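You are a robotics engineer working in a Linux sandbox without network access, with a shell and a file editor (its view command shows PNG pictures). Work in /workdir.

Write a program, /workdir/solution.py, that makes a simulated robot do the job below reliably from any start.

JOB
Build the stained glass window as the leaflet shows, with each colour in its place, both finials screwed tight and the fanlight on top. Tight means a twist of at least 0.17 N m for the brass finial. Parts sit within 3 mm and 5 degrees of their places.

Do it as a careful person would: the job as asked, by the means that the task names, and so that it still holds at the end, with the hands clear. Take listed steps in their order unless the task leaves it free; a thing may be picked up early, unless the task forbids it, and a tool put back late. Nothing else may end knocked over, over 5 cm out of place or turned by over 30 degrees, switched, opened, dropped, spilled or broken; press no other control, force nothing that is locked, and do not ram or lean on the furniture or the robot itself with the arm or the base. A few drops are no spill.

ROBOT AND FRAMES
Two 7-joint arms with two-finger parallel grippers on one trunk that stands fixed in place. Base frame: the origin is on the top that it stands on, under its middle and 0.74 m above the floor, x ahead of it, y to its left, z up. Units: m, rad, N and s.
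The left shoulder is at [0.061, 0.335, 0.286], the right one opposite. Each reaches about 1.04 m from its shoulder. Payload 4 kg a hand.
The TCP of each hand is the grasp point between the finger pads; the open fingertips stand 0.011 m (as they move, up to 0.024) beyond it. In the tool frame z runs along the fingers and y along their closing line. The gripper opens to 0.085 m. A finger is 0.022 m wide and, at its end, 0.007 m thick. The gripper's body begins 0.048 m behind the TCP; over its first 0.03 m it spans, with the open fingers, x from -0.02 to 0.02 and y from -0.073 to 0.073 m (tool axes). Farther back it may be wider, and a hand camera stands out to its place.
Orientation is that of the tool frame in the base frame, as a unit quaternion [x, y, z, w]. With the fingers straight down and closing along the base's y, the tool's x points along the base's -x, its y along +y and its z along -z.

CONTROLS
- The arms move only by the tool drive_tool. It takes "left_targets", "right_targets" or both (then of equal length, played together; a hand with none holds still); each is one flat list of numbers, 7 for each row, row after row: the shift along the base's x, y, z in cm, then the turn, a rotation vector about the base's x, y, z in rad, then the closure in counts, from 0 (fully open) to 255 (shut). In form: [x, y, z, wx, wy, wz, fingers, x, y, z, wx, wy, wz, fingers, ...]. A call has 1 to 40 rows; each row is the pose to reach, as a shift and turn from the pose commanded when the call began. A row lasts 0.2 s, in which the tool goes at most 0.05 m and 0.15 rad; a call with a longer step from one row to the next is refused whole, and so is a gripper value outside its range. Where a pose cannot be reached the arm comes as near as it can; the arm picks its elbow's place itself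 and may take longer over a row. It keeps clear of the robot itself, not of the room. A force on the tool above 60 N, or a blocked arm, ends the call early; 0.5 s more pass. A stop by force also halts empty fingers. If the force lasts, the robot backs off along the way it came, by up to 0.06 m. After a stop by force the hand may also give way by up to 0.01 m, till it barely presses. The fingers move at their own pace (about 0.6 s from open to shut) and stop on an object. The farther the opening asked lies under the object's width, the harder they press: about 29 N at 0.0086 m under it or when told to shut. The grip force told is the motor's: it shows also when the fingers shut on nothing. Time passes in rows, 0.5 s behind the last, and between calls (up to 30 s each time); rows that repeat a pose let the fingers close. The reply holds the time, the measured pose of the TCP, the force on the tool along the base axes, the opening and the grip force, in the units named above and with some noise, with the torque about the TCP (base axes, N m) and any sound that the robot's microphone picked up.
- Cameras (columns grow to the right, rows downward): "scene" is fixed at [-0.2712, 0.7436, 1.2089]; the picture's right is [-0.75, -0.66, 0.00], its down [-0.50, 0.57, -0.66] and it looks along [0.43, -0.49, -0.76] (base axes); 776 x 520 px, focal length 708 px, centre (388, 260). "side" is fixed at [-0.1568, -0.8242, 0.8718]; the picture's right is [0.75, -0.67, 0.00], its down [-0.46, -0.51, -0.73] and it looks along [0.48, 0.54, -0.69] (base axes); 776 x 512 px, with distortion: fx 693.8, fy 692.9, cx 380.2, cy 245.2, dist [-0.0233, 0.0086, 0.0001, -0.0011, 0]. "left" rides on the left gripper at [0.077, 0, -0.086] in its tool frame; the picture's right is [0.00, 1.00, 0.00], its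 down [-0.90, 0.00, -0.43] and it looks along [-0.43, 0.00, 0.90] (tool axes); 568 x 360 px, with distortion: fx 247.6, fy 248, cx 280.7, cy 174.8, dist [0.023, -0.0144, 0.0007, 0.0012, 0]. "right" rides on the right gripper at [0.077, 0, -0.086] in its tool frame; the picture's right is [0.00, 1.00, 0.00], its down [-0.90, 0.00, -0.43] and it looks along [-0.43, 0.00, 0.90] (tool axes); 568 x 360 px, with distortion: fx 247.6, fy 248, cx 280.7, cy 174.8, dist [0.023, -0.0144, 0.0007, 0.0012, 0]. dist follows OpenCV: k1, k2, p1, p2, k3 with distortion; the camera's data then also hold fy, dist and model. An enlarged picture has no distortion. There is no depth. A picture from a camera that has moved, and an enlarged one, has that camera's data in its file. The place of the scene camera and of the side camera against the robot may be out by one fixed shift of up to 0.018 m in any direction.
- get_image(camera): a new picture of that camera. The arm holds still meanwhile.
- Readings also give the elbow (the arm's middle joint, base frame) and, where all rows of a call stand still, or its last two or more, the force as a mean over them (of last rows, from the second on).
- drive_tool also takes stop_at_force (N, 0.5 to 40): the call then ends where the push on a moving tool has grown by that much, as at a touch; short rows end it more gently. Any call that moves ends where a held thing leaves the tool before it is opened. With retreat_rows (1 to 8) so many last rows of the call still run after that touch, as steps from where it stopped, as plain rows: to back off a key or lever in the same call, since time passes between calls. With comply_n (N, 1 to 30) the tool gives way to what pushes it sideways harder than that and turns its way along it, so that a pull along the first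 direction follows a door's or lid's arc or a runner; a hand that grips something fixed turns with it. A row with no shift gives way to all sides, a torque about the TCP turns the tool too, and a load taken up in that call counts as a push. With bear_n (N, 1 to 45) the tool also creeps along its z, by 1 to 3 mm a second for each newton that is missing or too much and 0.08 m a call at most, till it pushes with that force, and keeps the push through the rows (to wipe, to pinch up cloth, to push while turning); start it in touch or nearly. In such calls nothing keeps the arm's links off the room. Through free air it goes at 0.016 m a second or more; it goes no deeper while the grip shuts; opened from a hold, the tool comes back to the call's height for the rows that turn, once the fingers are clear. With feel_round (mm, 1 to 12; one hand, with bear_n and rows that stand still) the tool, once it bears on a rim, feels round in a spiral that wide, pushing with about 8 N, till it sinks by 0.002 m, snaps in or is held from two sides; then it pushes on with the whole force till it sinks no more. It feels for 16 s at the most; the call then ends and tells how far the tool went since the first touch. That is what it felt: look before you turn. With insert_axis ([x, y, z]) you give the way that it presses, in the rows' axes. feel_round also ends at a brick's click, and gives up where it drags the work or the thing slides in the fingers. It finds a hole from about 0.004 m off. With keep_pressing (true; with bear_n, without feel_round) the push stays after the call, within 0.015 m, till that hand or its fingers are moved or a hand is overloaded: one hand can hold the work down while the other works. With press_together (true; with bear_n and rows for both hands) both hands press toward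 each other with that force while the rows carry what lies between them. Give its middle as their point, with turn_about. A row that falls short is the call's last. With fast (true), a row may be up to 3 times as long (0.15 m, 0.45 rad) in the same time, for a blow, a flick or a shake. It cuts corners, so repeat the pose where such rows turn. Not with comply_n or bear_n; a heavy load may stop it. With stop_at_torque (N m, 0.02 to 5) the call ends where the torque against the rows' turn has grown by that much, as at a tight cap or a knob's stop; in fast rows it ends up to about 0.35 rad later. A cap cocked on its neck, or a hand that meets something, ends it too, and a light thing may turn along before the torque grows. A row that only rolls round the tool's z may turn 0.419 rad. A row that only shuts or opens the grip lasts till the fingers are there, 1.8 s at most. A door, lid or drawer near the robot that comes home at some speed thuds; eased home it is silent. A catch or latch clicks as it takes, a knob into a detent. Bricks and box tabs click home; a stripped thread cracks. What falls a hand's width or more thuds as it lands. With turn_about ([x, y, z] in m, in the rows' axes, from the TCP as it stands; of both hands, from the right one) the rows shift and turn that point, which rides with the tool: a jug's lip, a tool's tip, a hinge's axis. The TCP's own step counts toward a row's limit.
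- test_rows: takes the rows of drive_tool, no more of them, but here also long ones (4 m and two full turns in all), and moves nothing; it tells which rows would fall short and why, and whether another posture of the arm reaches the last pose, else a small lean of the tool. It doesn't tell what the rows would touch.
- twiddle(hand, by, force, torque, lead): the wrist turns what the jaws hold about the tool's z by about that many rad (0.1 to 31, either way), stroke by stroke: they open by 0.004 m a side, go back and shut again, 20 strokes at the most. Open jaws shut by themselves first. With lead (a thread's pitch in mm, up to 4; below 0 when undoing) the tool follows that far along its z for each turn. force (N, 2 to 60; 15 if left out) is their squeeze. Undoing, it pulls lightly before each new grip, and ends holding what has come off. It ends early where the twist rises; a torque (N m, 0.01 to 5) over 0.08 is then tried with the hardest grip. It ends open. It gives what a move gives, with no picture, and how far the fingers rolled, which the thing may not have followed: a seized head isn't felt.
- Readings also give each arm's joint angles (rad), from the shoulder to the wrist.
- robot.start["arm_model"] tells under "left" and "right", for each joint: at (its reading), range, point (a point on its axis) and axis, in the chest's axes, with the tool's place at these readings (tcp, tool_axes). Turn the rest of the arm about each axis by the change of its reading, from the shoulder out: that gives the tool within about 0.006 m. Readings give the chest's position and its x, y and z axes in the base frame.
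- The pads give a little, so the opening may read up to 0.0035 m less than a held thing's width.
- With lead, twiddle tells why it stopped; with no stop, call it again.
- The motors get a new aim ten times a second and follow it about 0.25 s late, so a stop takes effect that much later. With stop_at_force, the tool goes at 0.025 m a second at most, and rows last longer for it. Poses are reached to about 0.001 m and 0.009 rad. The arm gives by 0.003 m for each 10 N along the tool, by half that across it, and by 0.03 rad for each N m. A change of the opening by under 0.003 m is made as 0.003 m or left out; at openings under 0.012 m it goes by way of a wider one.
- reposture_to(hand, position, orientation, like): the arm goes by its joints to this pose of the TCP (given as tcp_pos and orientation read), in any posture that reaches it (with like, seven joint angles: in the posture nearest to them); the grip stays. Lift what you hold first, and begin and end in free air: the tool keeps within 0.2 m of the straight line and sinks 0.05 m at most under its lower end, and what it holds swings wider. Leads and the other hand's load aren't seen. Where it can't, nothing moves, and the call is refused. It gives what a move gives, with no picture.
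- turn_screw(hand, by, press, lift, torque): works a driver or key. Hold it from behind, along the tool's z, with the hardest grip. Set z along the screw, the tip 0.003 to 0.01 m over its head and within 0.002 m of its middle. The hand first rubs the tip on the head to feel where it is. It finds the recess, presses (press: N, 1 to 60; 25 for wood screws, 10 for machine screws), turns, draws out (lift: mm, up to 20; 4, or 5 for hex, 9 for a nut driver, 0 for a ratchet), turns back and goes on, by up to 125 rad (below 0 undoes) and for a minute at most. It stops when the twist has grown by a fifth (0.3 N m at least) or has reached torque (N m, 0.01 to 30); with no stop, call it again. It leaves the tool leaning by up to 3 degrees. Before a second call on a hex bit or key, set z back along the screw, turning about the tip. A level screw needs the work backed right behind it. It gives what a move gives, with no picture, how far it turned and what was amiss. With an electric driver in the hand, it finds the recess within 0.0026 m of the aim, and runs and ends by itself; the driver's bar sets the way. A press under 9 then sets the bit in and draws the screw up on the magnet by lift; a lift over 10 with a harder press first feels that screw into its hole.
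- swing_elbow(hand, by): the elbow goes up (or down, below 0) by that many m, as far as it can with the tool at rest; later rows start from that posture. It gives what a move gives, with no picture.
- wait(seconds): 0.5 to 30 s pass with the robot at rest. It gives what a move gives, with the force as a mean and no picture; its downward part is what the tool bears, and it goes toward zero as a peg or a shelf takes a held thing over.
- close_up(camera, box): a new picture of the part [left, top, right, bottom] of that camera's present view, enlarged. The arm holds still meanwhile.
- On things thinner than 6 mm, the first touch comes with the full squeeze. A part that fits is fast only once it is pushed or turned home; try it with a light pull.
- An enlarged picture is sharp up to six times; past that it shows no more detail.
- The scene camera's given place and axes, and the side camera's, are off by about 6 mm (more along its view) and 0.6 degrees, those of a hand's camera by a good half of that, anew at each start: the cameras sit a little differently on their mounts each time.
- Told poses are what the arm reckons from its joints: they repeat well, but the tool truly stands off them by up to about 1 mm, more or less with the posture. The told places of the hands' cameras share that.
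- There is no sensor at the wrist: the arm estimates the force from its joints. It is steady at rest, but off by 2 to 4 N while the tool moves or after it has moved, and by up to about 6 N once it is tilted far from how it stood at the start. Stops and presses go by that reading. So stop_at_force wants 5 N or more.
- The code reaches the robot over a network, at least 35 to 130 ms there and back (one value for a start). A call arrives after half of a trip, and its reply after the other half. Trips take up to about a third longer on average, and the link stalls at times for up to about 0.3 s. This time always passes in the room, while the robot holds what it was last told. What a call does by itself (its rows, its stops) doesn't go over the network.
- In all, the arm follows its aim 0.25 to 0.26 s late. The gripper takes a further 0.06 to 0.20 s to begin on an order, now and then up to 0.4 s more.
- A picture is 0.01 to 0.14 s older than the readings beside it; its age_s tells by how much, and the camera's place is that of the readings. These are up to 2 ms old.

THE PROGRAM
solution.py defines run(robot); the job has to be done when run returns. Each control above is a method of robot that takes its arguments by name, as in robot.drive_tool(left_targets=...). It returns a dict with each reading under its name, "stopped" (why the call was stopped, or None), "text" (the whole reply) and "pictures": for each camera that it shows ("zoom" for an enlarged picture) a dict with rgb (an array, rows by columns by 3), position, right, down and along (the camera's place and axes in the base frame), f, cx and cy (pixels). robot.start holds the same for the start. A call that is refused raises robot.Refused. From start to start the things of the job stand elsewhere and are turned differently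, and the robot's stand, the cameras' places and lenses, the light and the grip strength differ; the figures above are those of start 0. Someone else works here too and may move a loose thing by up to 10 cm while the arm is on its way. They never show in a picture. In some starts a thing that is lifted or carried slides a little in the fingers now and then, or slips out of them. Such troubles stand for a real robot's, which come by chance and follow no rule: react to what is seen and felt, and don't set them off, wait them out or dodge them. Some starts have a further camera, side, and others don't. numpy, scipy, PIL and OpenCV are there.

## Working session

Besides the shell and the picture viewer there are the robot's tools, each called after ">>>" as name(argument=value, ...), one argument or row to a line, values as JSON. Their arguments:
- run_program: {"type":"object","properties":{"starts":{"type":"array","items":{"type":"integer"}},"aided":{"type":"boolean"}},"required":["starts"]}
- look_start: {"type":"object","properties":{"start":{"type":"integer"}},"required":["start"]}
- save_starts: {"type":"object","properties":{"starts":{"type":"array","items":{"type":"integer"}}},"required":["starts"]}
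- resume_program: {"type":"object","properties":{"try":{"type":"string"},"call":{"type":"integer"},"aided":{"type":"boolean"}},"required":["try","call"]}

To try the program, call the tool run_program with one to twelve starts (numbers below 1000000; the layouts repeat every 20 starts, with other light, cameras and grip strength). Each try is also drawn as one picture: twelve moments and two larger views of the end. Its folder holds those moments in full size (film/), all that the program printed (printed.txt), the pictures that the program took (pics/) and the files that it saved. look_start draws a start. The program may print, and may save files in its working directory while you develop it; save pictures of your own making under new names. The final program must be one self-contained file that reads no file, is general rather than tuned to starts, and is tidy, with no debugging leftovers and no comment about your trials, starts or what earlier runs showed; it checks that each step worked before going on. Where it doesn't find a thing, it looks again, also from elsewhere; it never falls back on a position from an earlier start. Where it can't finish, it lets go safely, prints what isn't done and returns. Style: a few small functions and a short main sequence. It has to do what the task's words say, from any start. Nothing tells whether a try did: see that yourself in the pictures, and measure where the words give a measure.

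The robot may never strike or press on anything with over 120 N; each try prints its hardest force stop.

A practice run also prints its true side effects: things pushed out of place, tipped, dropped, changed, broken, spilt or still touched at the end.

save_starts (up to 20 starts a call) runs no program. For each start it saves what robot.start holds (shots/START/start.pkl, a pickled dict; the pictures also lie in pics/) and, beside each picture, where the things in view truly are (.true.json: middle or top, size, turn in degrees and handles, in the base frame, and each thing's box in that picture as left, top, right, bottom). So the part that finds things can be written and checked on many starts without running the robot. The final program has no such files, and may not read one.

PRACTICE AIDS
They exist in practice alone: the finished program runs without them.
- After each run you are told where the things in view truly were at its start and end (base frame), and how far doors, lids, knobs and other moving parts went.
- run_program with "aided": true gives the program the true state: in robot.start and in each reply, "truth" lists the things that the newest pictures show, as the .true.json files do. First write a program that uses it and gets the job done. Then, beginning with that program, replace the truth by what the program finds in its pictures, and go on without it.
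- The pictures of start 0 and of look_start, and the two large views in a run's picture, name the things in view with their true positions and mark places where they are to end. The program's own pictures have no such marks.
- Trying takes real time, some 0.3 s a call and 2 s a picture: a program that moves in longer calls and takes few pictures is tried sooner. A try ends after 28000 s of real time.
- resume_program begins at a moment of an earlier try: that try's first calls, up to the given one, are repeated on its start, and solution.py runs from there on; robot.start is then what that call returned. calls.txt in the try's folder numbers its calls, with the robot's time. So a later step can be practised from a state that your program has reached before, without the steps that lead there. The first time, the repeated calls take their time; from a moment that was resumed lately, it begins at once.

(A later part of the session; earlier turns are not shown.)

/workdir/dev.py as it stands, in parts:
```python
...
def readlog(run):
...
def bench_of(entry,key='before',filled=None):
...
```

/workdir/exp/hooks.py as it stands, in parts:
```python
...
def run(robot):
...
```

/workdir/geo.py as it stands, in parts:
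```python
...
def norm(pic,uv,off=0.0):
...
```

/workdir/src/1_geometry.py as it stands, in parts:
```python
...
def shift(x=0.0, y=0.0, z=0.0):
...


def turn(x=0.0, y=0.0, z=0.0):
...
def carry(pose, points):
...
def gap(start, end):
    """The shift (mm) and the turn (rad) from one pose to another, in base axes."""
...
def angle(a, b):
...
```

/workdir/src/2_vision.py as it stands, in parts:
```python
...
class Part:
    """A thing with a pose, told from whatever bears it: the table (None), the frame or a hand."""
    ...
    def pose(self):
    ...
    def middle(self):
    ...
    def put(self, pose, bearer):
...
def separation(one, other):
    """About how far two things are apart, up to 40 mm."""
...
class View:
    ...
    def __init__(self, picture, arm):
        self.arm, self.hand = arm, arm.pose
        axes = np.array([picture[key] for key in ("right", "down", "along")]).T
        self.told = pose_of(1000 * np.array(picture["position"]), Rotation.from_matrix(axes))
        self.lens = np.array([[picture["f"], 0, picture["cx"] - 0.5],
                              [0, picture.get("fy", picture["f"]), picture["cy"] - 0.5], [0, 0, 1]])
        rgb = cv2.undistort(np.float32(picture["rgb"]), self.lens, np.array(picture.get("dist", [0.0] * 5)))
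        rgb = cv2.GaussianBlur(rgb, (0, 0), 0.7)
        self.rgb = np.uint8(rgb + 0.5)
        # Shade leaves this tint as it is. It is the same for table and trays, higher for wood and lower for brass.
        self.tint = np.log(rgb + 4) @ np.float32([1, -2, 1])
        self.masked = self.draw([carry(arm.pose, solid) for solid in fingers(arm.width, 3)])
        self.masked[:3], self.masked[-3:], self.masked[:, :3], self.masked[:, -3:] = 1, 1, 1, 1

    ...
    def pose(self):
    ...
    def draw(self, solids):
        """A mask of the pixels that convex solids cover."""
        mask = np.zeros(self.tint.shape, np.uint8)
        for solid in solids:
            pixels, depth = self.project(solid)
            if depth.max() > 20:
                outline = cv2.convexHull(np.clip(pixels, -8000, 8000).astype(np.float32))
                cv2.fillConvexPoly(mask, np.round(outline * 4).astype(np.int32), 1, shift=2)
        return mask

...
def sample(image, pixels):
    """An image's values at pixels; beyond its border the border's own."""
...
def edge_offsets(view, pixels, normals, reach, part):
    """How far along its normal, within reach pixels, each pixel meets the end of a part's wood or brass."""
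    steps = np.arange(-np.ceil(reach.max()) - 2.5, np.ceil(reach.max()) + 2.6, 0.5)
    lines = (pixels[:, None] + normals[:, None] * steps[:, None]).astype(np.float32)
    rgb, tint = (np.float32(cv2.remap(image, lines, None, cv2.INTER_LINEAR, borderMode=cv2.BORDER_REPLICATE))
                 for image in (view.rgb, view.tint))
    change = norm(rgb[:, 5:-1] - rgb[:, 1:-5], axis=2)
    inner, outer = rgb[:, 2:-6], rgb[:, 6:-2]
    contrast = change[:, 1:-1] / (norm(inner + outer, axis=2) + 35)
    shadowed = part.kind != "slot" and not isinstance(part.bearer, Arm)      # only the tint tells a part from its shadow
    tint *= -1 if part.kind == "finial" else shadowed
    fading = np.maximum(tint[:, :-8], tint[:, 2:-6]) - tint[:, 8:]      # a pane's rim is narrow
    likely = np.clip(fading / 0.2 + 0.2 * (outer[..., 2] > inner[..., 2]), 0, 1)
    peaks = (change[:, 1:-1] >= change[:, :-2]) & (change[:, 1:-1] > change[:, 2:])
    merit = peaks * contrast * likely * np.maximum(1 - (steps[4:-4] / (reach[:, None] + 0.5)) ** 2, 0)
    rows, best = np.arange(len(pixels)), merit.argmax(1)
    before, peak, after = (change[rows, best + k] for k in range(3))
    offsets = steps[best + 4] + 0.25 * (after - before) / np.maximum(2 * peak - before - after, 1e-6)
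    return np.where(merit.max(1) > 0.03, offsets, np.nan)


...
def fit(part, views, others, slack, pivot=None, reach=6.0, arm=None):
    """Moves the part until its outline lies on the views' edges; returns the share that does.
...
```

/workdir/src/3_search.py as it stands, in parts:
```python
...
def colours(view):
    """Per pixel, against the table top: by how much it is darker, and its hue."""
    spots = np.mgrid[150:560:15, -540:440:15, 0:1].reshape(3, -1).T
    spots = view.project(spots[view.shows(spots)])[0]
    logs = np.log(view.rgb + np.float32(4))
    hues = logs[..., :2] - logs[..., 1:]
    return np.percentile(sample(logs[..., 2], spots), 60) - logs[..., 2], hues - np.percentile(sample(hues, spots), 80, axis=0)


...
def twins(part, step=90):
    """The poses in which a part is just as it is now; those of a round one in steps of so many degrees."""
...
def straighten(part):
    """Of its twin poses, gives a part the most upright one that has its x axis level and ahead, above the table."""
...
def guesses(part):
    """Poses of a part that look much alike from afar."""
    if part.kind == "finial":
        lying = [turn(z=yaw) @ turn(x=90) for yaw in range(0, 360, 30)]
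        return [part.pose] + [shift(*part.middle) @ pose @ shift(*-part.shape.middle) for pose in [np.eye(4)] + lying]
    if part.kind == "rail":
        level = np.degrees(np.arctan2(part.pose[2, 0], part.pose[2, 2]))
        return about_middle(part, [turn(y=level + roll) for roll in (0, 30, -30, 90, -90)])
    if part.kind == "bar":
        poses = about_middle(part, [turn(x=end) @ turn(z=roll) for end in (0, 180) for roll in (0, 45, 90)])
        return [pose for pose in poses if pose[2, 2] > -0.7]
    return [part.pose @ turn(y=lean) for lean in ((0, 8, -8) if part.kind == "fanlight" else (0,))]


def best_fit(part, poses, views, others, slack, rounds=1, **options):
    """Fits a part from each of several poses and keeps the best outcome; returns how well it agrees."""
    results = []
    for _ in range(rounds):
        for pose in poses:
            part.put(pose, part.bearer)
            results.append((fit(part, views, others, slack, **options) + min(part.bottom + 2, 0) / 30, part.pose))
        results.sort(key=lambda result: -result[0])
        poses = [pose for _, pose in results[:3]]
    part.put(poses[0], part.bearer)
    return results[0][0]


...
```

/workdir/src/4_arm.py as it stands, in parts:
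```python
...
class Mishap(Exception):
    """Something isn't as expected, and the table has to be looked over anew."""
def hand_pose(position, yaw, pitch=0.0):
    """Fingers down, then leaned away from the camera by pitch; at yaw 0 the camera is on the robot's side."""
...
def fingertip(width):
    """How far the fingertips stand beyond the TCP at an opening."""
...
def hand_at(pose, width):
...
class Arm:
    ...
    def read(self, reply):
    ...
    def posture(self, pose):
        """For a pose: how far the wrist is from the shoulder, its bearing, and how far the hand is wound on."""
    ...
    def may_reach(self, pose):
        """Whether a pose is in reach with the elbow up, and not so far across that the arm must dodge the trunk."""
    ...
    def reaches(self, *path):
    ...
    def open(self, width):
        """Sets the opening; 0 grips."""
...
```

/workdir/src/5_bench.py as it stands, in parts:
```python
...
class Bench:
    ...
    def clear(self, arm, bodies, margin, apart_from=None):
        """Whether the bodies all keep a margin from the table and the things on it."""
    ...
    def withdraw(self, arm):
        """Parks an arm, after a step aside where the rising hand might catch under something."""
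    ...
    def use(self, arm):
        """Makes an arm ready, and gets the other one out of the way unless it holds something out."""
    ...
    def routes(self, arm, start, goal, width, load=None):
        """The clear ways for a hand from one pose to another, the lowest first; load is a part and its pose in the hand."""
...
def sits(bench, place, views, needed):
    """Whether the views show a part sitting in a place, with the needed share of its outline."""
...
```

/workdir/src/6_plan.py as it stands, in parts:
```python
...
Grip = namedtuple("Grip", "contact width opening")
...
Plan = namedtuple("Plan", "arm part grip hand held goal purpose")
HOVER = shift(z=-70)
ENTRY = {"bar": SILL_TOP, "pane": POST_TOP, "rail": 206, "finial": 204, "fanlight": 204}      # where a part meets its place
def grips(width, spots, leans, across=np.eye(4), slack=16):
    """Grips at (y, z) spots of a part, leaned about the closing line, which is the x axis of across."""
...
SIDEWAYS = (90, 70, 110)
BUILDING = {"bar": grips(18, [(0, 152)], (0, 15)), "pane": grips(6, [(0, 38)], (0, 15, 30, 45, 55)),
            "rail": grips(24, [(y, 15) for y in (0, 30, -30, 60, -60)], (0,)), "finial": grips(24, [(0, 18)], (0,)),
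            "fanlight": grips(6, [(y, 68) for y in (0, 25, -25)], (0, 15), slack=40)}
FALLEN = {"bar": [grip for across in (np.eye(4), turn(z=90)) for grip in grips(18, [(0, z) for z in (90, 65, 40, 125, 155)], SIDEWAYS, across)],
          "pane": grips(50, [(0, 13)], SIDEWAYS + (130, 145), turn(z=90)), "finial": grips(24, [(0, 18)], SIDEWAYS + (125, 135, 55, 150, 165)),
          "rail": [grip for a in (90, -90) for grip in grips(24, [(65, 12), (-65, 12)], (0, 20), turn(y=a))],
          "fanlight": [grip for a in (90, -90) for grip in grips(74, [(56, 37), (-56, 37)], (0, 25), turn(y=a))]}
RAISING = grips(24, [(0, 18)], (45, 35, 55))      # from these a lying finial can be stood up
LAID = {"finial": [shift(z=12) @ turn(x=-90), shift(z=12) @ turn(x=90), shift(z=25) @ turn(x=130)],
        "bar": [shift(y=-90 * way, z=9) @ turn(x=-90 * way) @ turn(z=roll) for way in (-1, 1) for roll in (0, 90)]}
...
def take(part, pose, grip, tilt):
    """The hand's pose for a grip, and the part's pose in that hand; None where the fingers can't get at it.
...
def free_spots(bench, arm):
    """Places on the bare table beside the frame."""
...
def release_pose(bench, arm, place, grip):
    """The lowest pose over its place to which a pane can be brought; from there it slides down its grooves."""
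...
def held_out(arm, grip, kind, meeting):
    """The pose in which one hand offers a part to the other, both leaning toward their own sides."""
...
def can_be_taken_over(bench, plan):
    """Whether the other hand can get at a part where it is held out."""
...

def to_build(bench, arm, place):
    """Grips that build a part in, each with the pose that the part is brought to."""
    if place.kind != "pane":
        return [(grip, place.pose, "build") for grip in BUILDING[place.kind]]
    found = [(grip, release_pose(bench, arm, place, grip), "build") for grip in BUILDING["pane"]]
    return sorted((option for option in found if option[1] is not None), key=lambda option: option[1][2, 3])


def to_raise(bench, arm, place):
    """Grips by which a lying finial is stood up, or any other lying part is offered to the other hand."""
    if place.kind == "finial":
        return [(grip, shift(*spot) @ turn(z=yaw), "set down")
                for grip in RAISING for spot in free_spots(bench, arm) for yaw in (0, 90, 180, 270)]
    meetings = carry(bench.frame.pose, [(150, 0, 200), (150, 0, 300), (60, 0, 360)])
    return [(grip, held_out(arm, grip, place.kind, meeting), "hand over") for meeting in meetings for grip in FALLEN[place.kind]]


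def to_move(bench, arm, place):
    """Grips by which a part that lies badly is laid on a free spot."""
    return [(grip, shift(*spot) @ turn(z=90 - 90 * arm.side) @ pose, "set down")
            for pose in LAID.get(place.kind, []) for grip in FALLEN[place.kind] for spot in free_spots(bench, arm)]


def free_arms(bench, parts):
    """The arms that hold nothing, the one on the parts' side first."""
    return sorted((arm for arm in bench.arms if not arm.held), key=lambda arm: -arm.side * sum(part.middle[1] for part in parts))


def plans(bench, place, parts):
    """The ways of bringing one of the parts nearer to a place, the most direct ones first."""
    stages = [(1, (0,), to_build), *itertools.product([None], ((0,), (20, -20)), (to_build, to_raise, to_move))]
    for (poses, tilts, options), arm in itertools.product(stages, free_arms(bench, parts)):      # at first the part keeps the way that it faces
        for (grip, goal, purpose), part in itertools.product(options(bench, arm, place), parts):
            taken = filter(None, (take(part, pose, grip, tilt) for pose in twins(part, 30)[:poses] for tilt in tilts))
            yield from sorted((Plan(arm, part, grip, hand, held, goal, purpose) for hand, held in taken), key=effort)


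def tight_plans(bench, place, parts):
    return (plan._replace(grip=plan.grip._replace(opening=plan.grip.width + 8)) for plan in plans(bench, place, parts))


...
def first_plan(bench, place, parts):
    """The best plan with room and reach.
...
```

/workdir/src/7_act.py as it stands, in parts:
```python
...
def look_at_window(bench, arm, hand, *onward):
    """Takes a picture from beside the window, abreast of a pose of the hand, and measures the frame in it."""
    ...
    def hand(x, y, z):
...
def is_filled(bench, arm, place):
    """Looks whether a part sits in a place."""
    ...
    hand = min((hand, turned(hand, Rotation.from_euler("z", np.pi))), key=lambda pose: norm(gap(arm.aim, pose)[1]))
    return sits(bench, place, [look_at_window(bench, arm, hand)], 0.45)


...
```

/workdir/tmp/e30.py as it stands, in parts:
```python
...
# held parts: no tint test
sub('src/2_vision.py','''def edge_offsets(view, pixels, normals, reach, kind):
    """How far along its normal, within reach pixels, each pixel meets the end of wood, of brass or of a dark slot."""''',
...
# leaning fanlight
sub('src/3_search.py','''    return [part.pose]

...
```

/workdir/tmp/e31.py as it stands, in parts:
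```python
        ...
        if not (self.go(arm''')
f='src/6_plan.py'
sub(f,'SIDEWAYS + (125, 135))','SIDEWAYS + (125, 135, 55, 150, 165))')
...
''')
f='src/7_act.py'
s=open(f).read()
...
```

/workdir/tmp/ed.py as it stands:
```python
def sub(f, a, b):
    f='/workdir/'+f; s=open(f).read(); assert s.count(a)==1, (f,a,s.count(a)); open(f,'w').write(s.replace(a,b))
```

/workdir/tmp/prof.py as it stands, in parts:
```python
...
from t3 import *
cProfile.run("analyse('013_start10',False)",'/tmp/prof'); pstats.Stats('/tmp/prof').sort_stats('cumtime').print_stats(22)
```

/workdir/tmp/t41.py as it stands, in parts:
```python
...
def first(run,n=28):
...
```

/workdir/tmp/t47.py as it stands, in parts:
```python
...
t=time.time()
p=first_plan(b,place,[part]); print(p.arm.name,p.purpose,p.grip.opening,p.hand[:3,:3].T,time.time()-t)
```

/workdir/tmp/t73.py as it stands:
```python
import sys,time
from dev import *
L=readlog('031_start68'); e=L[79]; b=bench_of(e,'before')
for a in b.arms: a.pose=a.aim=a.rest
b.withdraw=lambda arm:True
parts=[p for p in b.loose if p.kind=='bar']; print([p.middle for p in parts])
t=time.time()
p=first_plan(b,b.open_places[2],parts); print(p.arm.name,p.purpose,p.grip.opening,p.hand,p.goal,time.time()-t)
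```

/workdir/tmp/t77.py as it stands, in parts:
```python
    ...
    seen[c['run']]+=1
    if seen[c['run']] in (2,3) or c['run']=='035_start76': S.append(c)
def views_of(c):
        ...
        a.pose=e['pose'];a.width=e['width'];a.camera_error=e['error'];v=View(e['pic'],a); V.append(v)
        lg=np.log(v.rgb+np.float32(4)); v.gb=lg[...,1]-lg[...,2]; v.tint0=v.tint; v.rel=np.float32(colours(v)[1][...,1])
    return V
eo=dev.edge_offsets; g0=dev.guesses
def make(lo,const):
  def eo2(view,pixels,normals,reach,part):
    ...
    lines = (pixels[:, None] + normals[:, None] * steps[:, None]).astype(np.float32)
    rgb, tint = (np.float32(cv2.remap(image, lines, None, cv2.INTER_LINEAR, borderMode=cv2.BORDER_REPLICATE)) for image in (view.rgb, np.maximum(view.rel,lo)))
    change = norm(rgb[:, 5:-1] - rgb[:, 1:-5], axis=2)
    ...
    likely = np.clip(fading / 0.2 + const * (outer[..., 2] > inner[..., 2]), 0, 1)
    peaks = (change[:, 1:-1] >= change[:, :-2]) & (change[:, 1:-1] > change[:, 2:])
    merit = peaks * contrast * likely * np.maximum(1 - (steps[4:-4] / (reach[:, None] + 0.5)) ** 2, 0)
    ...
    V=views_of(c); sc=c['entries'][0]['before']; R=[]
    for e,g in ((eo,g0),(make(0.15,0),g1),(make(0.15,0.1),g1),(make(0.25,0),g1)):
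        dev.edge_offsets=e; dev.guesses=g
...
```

View /workdir/tmp/a.png

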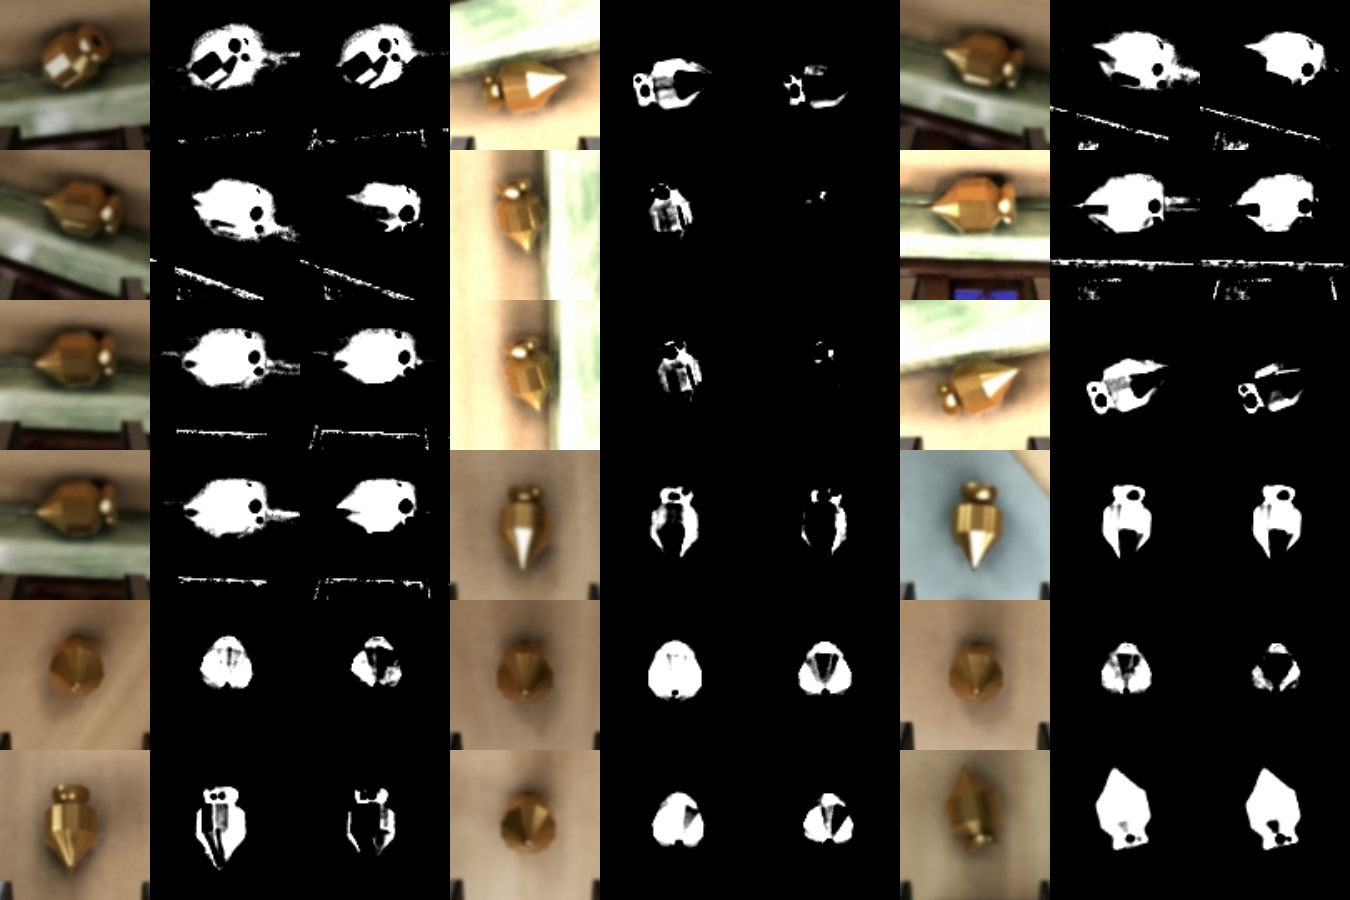

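```bash
cd /workdir && python3 - <<'EOF'
s=open('tmp/t77.py').read()
s=s.replace("v.rel=np.float32(colours(v)[1][...,1])","v.rb=np.float32(np.maximum(colours(v)[1].sum(2),0))")
s=s.replace("def make(lo,const):","def make(mode,const=0.2):")
s=s.replace("np.maximum(view.rel,lo)","view.rb if mode=='B' else view.gb")
s=s.replace("    peaks = (change","    if mode=='A': likely*=inner[...,0]>1.08*inner[...,1]\n    peaks = (change")
s=s.replace("((eo,g0),(make(0.15,0),g1),(make(0.15,0.1),g1),(make(0.25,0),g1))","((make('C'),g1),(make('A'),g1),(make('B',0.1),g1))")
s=s.replace("out=[]","""f0=dev.fit
def f1(part,*a,**k):
    q=f0(part,*a,**k); return q-0.1*(0.2<part.pose[2,2]<0.993)
dev.fit=f1
out=[]""")
s=s.replace("seen[c['run']] in (2,3)","seen[c['run']] in (2,)")
open('tmp/t77.py','w').write(s)
EOF
time (./py tmp/t77.py 0 & ./py tmp/t77.py 1; wait); ./py tmp/t78.py
```

```text
62 [0.88 0.78 0.77] [0.71 0.62 0.52]
025_start30 111 [325. 269.] q0.99 z19.7 b7.1 t 96 y -77 | q0.56 z18.0 b5.5 t 94 y -79 | q0.85 z19.7 b7.0 t 96 y -77
025_start38 115 [260. 382.] q1.02 z20.3 b7.3 t 84 y  48 | q0.57 z20.9 b7.3 t 77 y  47 | q0.69 z20.4 b6.9 t 78 y  48
026_start0 61 [290. 275.] q0.99 z27.3 b7.5 t  1 y 131 | q0.60 z25.7 b13.3 t123 y 123 | q0.88 z27.0 b7.2 t  1 y -69
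026_start38 63 [261. 382.] q0.91 z21.2 b8.9 t 89 y  48 | q0.55 z22.2 b8.6 t 77 y  50 | q0.82 z21.2 b8.9 t 90 y  48
028_start44 111 [319. 350.] q1.01 z19.8 b7.4 t 92 y  99 | q0.83 z20.3 b7.1 t 81 y 100 | q0.91 z20.4 b7.8 t 88 y  99
035_start76 114 [290. 274.] q1.07 z27.3 b7.6 t  1 y-137 | q0.64 z27.1 b6.3 t  9 y -35 | q1.01 z27.6 b7.8 t  1 y  89
035_start76 165 [445. -28.] q0.66 z15.0 b2.4 t 96 y 129 | q0.67 z14.9 b2.3 t 95 y 129 | q0.56 z14.6 b1.9 t 96 y 129
035_start76 168 [444. -27.] q0.70 z14.7 b2.2 t 94 y 127 | q0.71 z14.7 b2.2 t 94 y 127 | q0.64 z13.9 b1.4 t 93 y 127
035_start76 171 [443. -28.] q0.77 z14.7 b1.7 t 84 y 127 | q0.72 z12.6 b0.1 t 93 y 125 | q0.52 z21.2 b0.9 t  4 y  86
035_start76 192 [442.   0.] q0.76 z22.4 b1.9 t  7 y-144 | q0.74 z12.3 b0.0 t 90 y  91 | q0.52 z21.6 b1.0 t  7 y 122
035_start76 195 [444.  -0.] q0.61 z13.7 b0.1 t 78 y   3 | q0.66 z12.9 b0.0 t107 y 125 | q0.60 z12.5 b0.0 t 93 y  96
035_start76 198 [446.   2.] q0.74 z20.4 b7.7 t 86 y 151 | q0.60 z14.6 b1.8 t100 y -52 | q0.52 z12.8 b0.0 t 86 y -68
035_start76 201 [445.   2.] q0.72 z14.6 b1.1 t 79 y   3 | q0.71 z13.2 b0.9 t 90 y 103 | q0.61 z13.0 b0.2 t103 y 132
035_start76 204 [442.   2.] q0.77 z12.8 b0.0 t 99 y 133 | q0.73 z12.8 b0.0 t100 y 131 | q0.62 z12.7 b0.0 t 99 y 129
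035_start76 225 [443.   2.] q0.85 z13.4 b0.0 t 79 y  97 | q0.73 z13.6 b0.0 t 77 y  96 | q0.42 z12.5 b0.0 t 93 y 104
035_start76 228 [439.   3.] q0.76 z13.4 b0.9 t 92 y 128 | q0.77 z12.9 b0.0 t109 y 126 | q0.36 z17.9 b5.5 t 89 y -84
035_start76 231 [446.   2.] q0.74 z14.6 b2.0 t 88 y -32 | q0.62 z12.8 b0.5 t 89 y 103 | q0.58 z12.8 b0.5 t 90 y 104
035_start76 234 [445.   1.] q0.77 z13.2 b0.8 t 92 y -29 | q0.72 z13.0 b0.4 t 87 y 102 | q0.62 z12.7 b0.0 t117 y-158
035_start76 237 [442.   3.] q0.77 z12.4 b0.0 t 89 y 106 | q0.77 z13.0 b0.0 t 83 y 102 | q0.60 z12.9 b0.0 t 84 y 104
035_start76 240 [444.   3.] q0.79 z14.1 b1.8 t 91 y 107 | q0.77 z14.0 b1.6 t 91 y 107 | q0.61 z13.8 b0.9 t103 y 131
035_start76 261 [442.   0.] q0.64 z12.7 b0.0 t 98 y -53 | q0.68 z12.9 b0.0 t 85 y 101 | q0.63 z13.0 b0.0 t 84 y 100
035_start76 264 [442.   2.] q0.62 z20.0 b0.0 t  2 y-145 | q0.89 z12.9 b0.0 t111 y 110 | q0.35 z13.5 b1.2 t 90 y -94
035_start76 267 [487.  34.] q0.15 z12.5 b0.0 t 93 y -35 | q0.15 z12.5 b0.0 t 93 y -35 | q0.15 z12.5 b0.0 t 93 y -35
035_start76 288 [442.   3.] q0.74 z12.6 b0.0 t 87 y 108 | q0.75 z12.7 b0.0 t 87 y 106 | q0.62 z12.8 b0.0 t 86 y 106
035_start76 291 [444.   0.] q0.73 z20.9 b0.4 t  6 y-138 | q0.79 z12.9 b0.0 t109 y 108 | q0.50 z12.9 b0.0 t107 y 128
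035_start76 294 [445.   1.] q0.71 z13.6 b1.3 t 90 y -31 | q0.70 z12.8 b0.4 t 91 y 106 | q0.61 z12.9 b0.0 t104 y 133
035_start76 297 [442.   3.] q0.74 z12.9 b0.0 t106 y 136 | q0.76 z12.9 b0.0 t111 y 124 | q0.68 z12.8 b0.0 t115 y 124
035_start76 303 [442.   3.] q0.85 z12.6 b0.0 t 96 y 107 | q0.83 z12.6 b0.0 t 95 y 107 | q0.57 z12.6 b0.0 t 96 y 107
035_start76 324 [441.   4.] q0.71 z12.9 b0.0 t108 y 132 | q0.72 z13.0 b0.0 t 84 y  96 | q0.72 z13.0 b0.0 t 83 y  97
035_start76 327 [439.   5.] q0.72 z12.6 b0.0 t 96 y 128 | q0.81 z12.8 b0.0 t100 y 104 | q0.44 z16.8 b4.0 t103 y -71
real	1m38.873s
user	3m9.578s
sys	0m0.711s
```

```bash
cd /workdir && python3 - <<'EOF'
s=open('tmp/t77.py').read()
s=s.replace("    if mode=='A': likely*=inner[...,0]>1.08*inner[...,1]\n","    if mode=='A': likely*=rgb[:,:-8,0]>1.08*rgb[:,:-8,1]\n    if mode=='D': likely*=rgb[:,:-8,0]>1.0*rgb[:,:-8,1]\n    if mode=='E': likely*=(inner[...,0]>1.08*inner[...,1])|(outer[...,2]>0.85*outer[...,0])&(outer[...,1]<1.1*outer[...,2])&(outer[...,1]<220)\n")
s=s.replace("((make('C'),g1),(make('A'),g1),(make('B',0.1),g1))","((make('A'),g1),(make('D'),g1),(make('E'),g1))")
open('tmp/t77.py','w').write(s)
EOF
time (./py tmp/t77.py 0 & ./py tmp/t77.py 1; wait); ./py tmp/t78.py
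```

```text
62 [0.86 0.88 0.87] [0.7 0.7 0.7]
035_start76 192 [442.   0.] q0.59 z14.0 b0.0 t 74 y  85 | q0.76 z12.3 b0.0 t 90 y  91 | q0.74 z12.3 b0.0 t 90 y  91
035_start76 195 [442.   1.] q0.71 z12.9 b0.0 t109 y 128 | q0.61 z17.6 b2.2 t 69 y   4 | q0.66 z12.9 b0.0 t107 y 125
035_start76 198 [444.   0.] q0.58 z14.7 b1.9 t100 y -52 | q0.63 z17.7 b4.8 t111 y 149 | q0.70 z12.9 b0.0 t110 y 131
035_start76 204 [442.   2.] q0.76 z12.8 b0.0 t100 y 133 | q0.79 z12.2 b0.0 t126 y-157 | q0.73 z12.8 b0.0 t100 y 131
035_start76 225 [443.   1.] q0.75 z13.6 b0.0 t 77 y  96 | q0.82 z12.7 b0.0 t 87 y 101 | q0.73 z13.6 b0.0 t 77 y  96
035_start76 231 [443.   2.] q0.65 z13.0 b0.6 t 89 y 103 | q0.66 z13.1 b0.7 t 89 y 103 | q0.62 z12.8 b0.5 t 89 y 103
035_start76 264 [442.   2.] q0.84 z13.4 b0.0 t 79 y 103 | q0.79 z12.9 b0.0 t108 y 130 | q0.89 z12.9 b0.0 t111 y 110
035_start76 267 [487.  34.] q0.15 z12.5 b0.0 t 93 y -35 | q0.15 z12.5 b0.0 t 93 y -35 | q0.15 z12.5 b0.0 t 93 y -35
035_start76 291 [443.   3.] q0.79 z12.9 b0.0 t109 y 108 | q0.76 z12.9 b0.0 t107 y 128 | q0.79 z12.9 b0.0 t109 y 108
035_start76 300 [442.   4.] q0.77 z12.8 b0.0 t 85 y 100 | q0.77 z13.2 b0.0 t 82 y  85 | q0.72 z13.0 b0.0 t 84 y  99
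035_start76 324 [442.   4.] q0.72 z13.0 b0.0 t 84 y  97 | q0.70 z12.9 b0.0 t107 y 131 | q0.72 z13.0 b0.0 t 84 y  96
real	1m30.130s
user	2m54.599s
sys	0m0.646s
```

```bash
cd /workdir && PYTHONPATH=tmp python3 - <<'EOF'
from ed import sub
sub('src/2_vision.py','''        self.rgb = np.uint8(rgb + 0.5)
        # Shade leaves this tint as it is. It is the same for table and trays, higher for wood and lower for brass.
        self.tint = np.log(rgb + 4) @ np.float32([1, -2, 1])
''','''        self.rgb, self.logs = np.uint8(rgb + 0.5), np.log(rgb + 4)
''')
sub('src/2_vision.py','np.zeros(self.tint.shape, np.uint8)','np.zeros(self.rgb.shape[:2], np.uint8)')
sub('src/2_vision.py','''    rgb, tint = (np.float32(cv2.remap(image, lines, None, cv2.INTER_LINEAR, borderMode=cv2.BORDER_REPLICATE))
                 for image in (view.rgb, view.tint))
''','''    rgb, logs = (np.float32(cv2.remap(image, lines, None, cv2.INTER_LINEAR, borderMode=cv2.BORDER_REPLICATE))
                 for image in (view.rgb, view.logs))
''')
sub('src/2_vision.py','''    shadowed = part.kind != "slot" and not isinstance(part.bearer, Arm)      # only the tint tells a part from its shadow
    tint *= -1 if part.kind == "finial" else shadowed
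''','''    # Only the tint tells a part from its shadow: it is higher for wood or brass than for the table and the trays.
    shadowed = part.kind != "slot" and not isinstance(part.bearer, Arm)
    tint = logs @ np.float32([0, 1, -1] if part.kind == "finial" else [shadowed, -2 * shadowed, shadowed])
''')
sub('src/2_vision.py','''    peaks = (change''','''    if part.kind == "finial":      # the green slab is much like brass
        likely *= rgb[:, :-8, 0] > 1.06 * rgb[:, :-8, 1]
    peaks = (change''')
sub('src/3_search.py','''    logs = np.log(view.rgb + np.float32(4))
    hues = logs[..., :2] - logs[..., 1:]
    return np.percentile(sample(logs[..., 2], spots), 60) - logs[..., 2], hues - np.percentile(sample(hues, spots), 80, axis=0)
''','''    light, hues = view.logs[..., 2], view.logs[..., :2] - view.logs[..., 1:]
    return np.percentile(sample(light, spots), 60) - light, hues - np.percentile(sample(hues, spots), 80, axis=0)
''')
sub('src/3_search.py','''        return [part.pose] + [shift(*part.middle) @ pose @ shift(*-part.shape.middle) for pose in [np.eye(4)] + lying]
''','''        spots = [part.middle] + [(*part.middle[:2], 12.5)] * int(15 < part.middle[2] < 32)
        return [part.pose] + [shift(*spot) @ pose @ shift(*-part.shape.middle) for spot in spots for pose in [np.eye(4)] + lying]
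''')
sub('src/3_search.py','''def best_fit(''','''def oddness(part):
    """How much it speaks against a pose that it is sunk into the table, or that a loose finial would topple from it."""
    return max(-2 - part.bottom, 0) / 30 + 0.1 * (part.kind == "finial" and part.bearer is None and 0.2 < part.pose[2, 2] < 0.993)


def best_fit(''')
sub('src/3_search.py','fit(part, views, others, slack, **options) + min(part.bottom + 2, 0) / 30','fit(part, views, others, slack, **options) - oddness(part)')
sub('src/6_plan.py','''RAISING =''','''ENDWISE = [grip for askew, aside, way in itertools.product((0, 20, -20, 40, -40), (0, 5, -5), (90, -90))
           for grip in grips(39, [(0, 19.6)], (0,), turn(x=way) @ turn(z=90 + askew) @ shift(y=aside), slack=12)]
RAISING =''')
sub('src/6_plan.py','''"finial": grips(24, [(0, 18)], SIDEWAYS + (125, 135, 55, 150, 165)),''','''"finial": grips(24, [(0, 18)], SIDEWAYS + (125, 135, 55, 150, 165)) + ENDWISE,''')
s=open('src/6_plan.py').read()
i=s.index('ENDWISE = '); j=s.index('RAISING ='); e=s[i:j]; s=s[:i]+s[j:]; s=s.replace('FALLEN = {',e+'FALLEN = {'); open('src/6_plan.py','w').write(s)
sub('src/7_act.py','return sits(bench, place, [look_at_window(bench, arm, hand)], 0.45)','return sits(bench, place, [look_at_window(bench, arm, hand)], 0.3 if place.kind == "finial" else 0.45)')
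EOF
cat > tmp/t79.py <<'EOF'
import sys,time,cProfile,pstats
from dev import *
L=readlog('035_start76'); e=L[192]; b=bench_of(e,'before')
for a in b.arms: a.pose=a.aim=a.rest
b.withdraw=lambda arm:True
part=[p for p in b.loose if p.kind=='finial'][0]; place=b.open_places[-2]
slab=b.fixtures[1]
def setup(yaw,side=1):
    part.put(b.frame.pose@shift(100*side,-20,12.3)@turn(z=yaw)@turn(x=-90)@shift(z=-19.6),None)
    d=(carry(inv(b.frame.pose)@part.pose,part.shape.corners)[:,0]*side).min()-50
    part.put(shift(x=-d*side)@part.pose,None); straighten(part)
if len(sys.argv)>1:
    setup(15); cProfile.run('p=first_plan(b,place,[part])','tmp/prof'); pstats.Stats('tmp/prof').sort_stats('cumtime').print_stats(22)
else:
  for side in (1,-1):
   for yaw in (0,15,30,45,60,90,-15,-30,-45,-60,-90):
    setup(yaw,side); t=time.time()
    try: p=first_plan(b,place,[part]); print(side,yaw,p.arm.name,p.purpose,p.grip.width,p.grip.opening,p.hand[:3,2],p.hand[:3,1],round(time.time()-t),flush=True)
    except Mishap: print(side,yaw,'none',round(time.time()-t))
EOF
./py tmp/t79.py 1 | grep -v '^$' | cut -c1-130 | head -30
```

```text
Tue Dec 29 04:21:35 2026    tmp/prof
         3900242 function calls (3865034 primitive calls) in 7.748 seconds
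   Ordered by: cumulative time
   List reduced from 225 to 22 due to restriction <22>
   ncalls  tottime  percall  cumtime  percall filename:lineno(function)
        1    0.000    0.000    7.756    7.756 {built-in method builtins.exec}
        1    0.000    0.000    7.756    7.756 <string>:1(<module>)
        1    0.000    0.000    7.756    7.756 sol:1050(first_plan)
        2    0.007    0.004    7.580    3.790 sol:1061(<genexpr>)
     3727    0.038    0.000    5.420    0.001 sol:1025(has_room)
8200/5974    0.009    0.000    5.308    0.001 {built-in method builtins.all}
     2247    0.006    0.000    5.176    0.002 sol:740(clear)
     4614    0.007    0.000    5.164    0.001 sol:743(<genexpr>)
    11857    0.585    0.000    5.130    0.000 sol:155(separation)
    20706    0.887    0.000    3.290    0.000 sol:96(distance)
   254870    2.866    0.000    2.866    0.000 {method 'reduce' of 'numpy.ufunc' objects}
   127539    0.050    0.000    2.343    0.000 {method 'max' of 'numpy.ndarray' objects}
     3728    0.008    0.000    2.148    0.001 sol:995(plans)
12974/1514    0.010    0.000    1.405    0.001 {built-in method builtins.sorted}
     5178    0.008    0.000    0.982    0.000 sol:1001(<genexpr>)
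    18793    0.011    0.000    0.971    0.000 sol:1000(<genexpr>)
    17344    0.227    0.000    0.960    0.000 sol:923(take)
     1449    0.032    0.000    0.668    0.000 sol:412(twins)
   100400    0.263    0.000    0.453    0.000 sol:20(pose_of)
    71724    0.415    0.000    0.436    0.000 sol:39(carry)
     3729    0.019    0.000    0.418    0.000 sol:1019(effort)
```

```bash
cd /workdir && python3 - <<'EOF'
s=open('src/6_plan.py').read()
i=s.index('def to_build(')
s=s[:i]+'''def to_build(bench, arm, place):
    """Grips that build a part in, each with the poses that the part may be brought to."""
    if place.kind != "pane":
        return [(grip, [place.pose], "build") for grip in BUILDING[place.kind]]
    found = [(grip, [release_pose(bench, arm, place, grip)], "build") for grip in BUILDING["pane"]]
    return sorted((option for option in found if option[1][0] is not None), key=lambda option: option[1][0][2, 3])


def to_raise(bench, arm, place):
    """Grips by which a lying finial is stood up, or any other lying part is offered to the other hand."""
    if place.kind == "finial":
        goals = [shift(*spot) @ turn(z=yaw) for spot in free_spots(bench, arm) for yaw in (0, 90, 180, 270)]
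        return [(grip, goals, "set down") for grip in RAISING]
    meetings = carry(bench.frame.pose, [(150, 0, 200), (150, 0, 300), (60, 0, 360)])
    return [(grip, [held_out(arm, grip, place.kind, meeting)], "hand over") for meeting in meetings for grip in FALLEN[place.kind]]


def to_move(bench, arm, place):
    """Grips by which a part that lies badly is laid on a free spot."""
    return [(grip, [shift(*spot) @ turn(z=90 - 90 * arm.side) @ pose for spot in free_spots(bench, arm)], "set down")
            for pose in LAID.get(place.kind, []) for grip in FALLEN[place.kind]]


def free_arms(bench, parts):
    """The arms that hold nothing, the one on the parts' side first."""
    return sorted((arm for arm in bench.arms if not arm.held), key=lambda arm: -arm.side * sum(part.middle[1] for part in parts))


def can_take(bench, arm, part, grip, hand, margin=1.5):
    """Whether a hand has room, with a margin, to come to a part and close on it."""
    if not (arm.may_reach(hand) and arm.may_reach(hand @ HOVER)):
        return False
    bodies = [hand_at(hand @ shift(z=-back), grip.opening) for back in (0, 20, 45, 70)] + [hand_at(hand, grip.width)]
    return bench.clear(arm, bodies, margin, part) and separation(bodies[0], part) >= 1


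def can_bring(bench, plan):
    """Whether the hand and the part have room where it is brought."""
    arm, part, last = plan.arm, plan.part, plan.goal @ inv(plan.held)
    if not arm.may_reach(last):
        return False
    if plan.purpose != "build" and not bench.clear(arm, [hand_at(pose, plan.grip.opening) for pose in (last, last @ HOVER)], 15, part):
        return False
    if plan.purpose in ("set down", "hand over") and not bench.clear(arm, [Part(part.kind, shift(z=5) @ plan.goal)], 25):
        return False
    return plan.purpose != "hand over" or can_be_taken_over(bench, plan)


def effort(plan):
    """A measure of how far a plan turns the hand, and how near it takes the wrist to its stops."""
    last = plan.goal @ inv(plan.held)
    return np.degrees(norm(gap(plan.hand, last)[1])) + sum(4 * max(abs(plan.arm.posture(pose)[2] - 175) - 100, 0) for pose in (plan.hand, last))


def carries(bench, place, parts, tight=False):
    """The ways of carrying one of the parts nearer to a place, the most direct ones first.

    In a tight spot the fingers barely open, and may brush something.
    """
    stages = [(1, (0,), to_build), *itertools.product([None], ((0,), (20, -20)), (to_build, to_raise, to_move))]
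    for (poses, tilts, options), arm in itertools.product(stages, free_arms(bench, parts)):      # at first a part keeps its facing
        for (grip, goals, purpose), part in itertools.product(options(bench, arm, place), parts):
            grip = grip._replace(opening=grip.width + 8) if tight else grip
            taken = filter(None, (take(part, pose, grip, tilt) for pose in twins(part, 30)[:poses] for tilt in tilts))
            taken = [(hand, held) for hand, held in taken if can_take(bench, arm, part, grip, hand, -4 if tight else 1.5)]
            for goal in goals:
                yield from sorted((Plan(arm, part, grip, hand, held, goal, purpose) for hand, held in taken), key=effort)


def drags(bench, parts):
    """The ways of drawing a flat-lying part toward a free spot, with the shut fingertips on its top."""
    for part in (part for part in parts if part.kind != "finial"):
        top, grip = np.array([*part.middle[:2], carry(part.pose, part.shape.corners)[:, 2].max() + 8]), Grip(None, 0, 0)
        ways = sorted(((spot - top)[:2] for arm in bench.arms for spot in free_spots(bench, arm) if top[2] < 45), key=norm)
        for arm, (x, y), yaw in itertools.product(free_arms(bench, [part]), (way / norm(way) for way in ways), (90, 270, 180)):
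            hand = shift(*top) @ turn(-15 * y, 15 * x) @ hand_pose((0, 0, fingertip(0)), yaw)
            if can_take(bench, arm, part, grip, hand) and \\
                    all(bench.clear(arm, [Part(part.kind, shift(far * x, far * y, 5) @ part.pose)], far / 4, part) for far in (20, 55)):
                yield Plan(arm, part, grip, hand, inv(hand) @ part.pose, shift(55 * x, 55 * y) @ part.pose, "drag")


def in_reach(bench, plan):
    """Whether the arm, from where it is, has a way to the part and on with it."""
    arm, part, last = plan.arm, plan.part, plan.goal @ inv(plan.held)
    bench.use(arm)
    lifted, over = shift(z=40) @ plan.hand, shift(z=max(ENTRY[part.kind] - plan.goal[2, 3], 0) * (plan.purpose == "build") + 30) @ last
    coming = next(bench.routes(arm, arm.aim, plan.hand @ HOVER, plan.grip.opening), None)
    going = coming and next(bench.routes(arm, lifted, over, plan.grip.width, None if part.bearer else (part, plan.held)), None)
    return bool(going) and arm.reaches(*coming, plan.hand, lifted, *going, last, last @ shift(z=-40))


def first_plan(bench, place, parts):
    """The best plan with room and reach.

    Where the first few are out of reach, the arms take a fresh posture. Failing any, the part is drawn out
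    into the open; then a way that failed twice will do, and last a tight spot.
    """
    def failures(plan):
        return sum(norm(gap(old.hand, plan.hand)[0]) < 15 and angle(old.hand[:3, 2], plan.hand[:3, 2]) < 8 for old in bench.tried)

    usual = itertools.tee(carries(bench, place, parts), 3)
    for plans, allowed, count in ((usual[0], 1, 12), (usual[1], 1, 150), (drags(bench, parts), 1, 30),
                                  (usual[2], 99, 50), (carries(bench, place, parts, tight=True), 2, 100)):
        for plan in itertools.islice((plan for plan in plans if failures(plan) <= allowed and can_bring(bench, plan)), count):
            if in_reach(bench, plan):
                return plan
        for arm in free_arms(bench, parts):
            bench.withdraw(arm)
    raise Mishap(f"no {place} is found within reach")
'''
open('src/6_plan.py','w').write(s)
EOF
./py tmp/t79.py; ./py tmp/t73.py | tail -8 | cut -c1-100 | head -2
```

```text
1 0 left set down 39 51 [-0.  0. -1.] [-0. -1.  0.] 1
1 15 left set down 39 51 [-0.  0. -1.] [-0.09 -1.    0.  ] 1
1 30 left set down 39 51 [-0.4   0.04 -0.91] [-0.11 -0.99 -0.  ] 1
1 45 left set down 39 51 [ 0.  0. -1.] [ 0.09 -1.    0.  ] 1
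1 60 left set down 39 51 [-0.12  0.32 -0.94] [ 0.32 -0.88 -0.34] 6
1 90 left set down 24 40 [-0.  0. -1.] [-0. -1.  0.] 0
1 -15 left set down 39 51 [ 0.  0. -1.] [ 0.09 -1.    0.  ] 1
1 -30 left set down 39 51 [-0.  0. -1.] [-0.17 -0.98  0.  ] 1
1 -45 left set down 39 51 [-0.  0. -1.] [-0.09 -1.    0.  ] 1
1 -60 left set down 39 51 [-0.  0. -1.] [-0.34 -0.94  0.  ] 1
1 -90 left set down 24 40 [-0.57  0.   -0.82] [-0. -1.  0.] 0
-1 0 left set down 39 51 [-0.  0. -1.] [ 0.  1. -0.] 1
-1 15 left set down 39 51 [-0.  0. -1.] [ 0.09  1.   -0.  ] 1
-1 30 left set down 39 51 [ 0.  0. -1.] [-0.17  0.98 -0.  ] 1
-1 45 left set down 39 51 [ 0.  0. -1.] [-0.09  1.   -0.  ] 1
-1 60 left set down 39 51 [ 0.  0. -1.] [-0.34  0.94 -0.  ] 1
-1 90 left set down 24 40 [-0.  0. -1.] [0. 1. 0.] 1
-1 -15 left set down 39 51 [ 0.  0. -1.] [-0.09  1.   -0.  ] 1
-1 -30 left set down 39 51 [ 0.06  0.34 -0.94] [0.16 0.93 0.34] 4
-1 -45 left set down 39 51 [-0.  0. -1.] [ 0.09  1.   -0.  ] 1
-1 -60 left set down 39 51 [ 0.12  0.32 -0.94] [0.32 0.88 0.34] 4
-1 -90 left set down 24 40 [-0.  0. -1.] [0. 1. 0.] 1
[array([330.77, -53.32,  11.14])]
right drag 0 [[ -0.01  -0.97   0.24 324.9 ]
```

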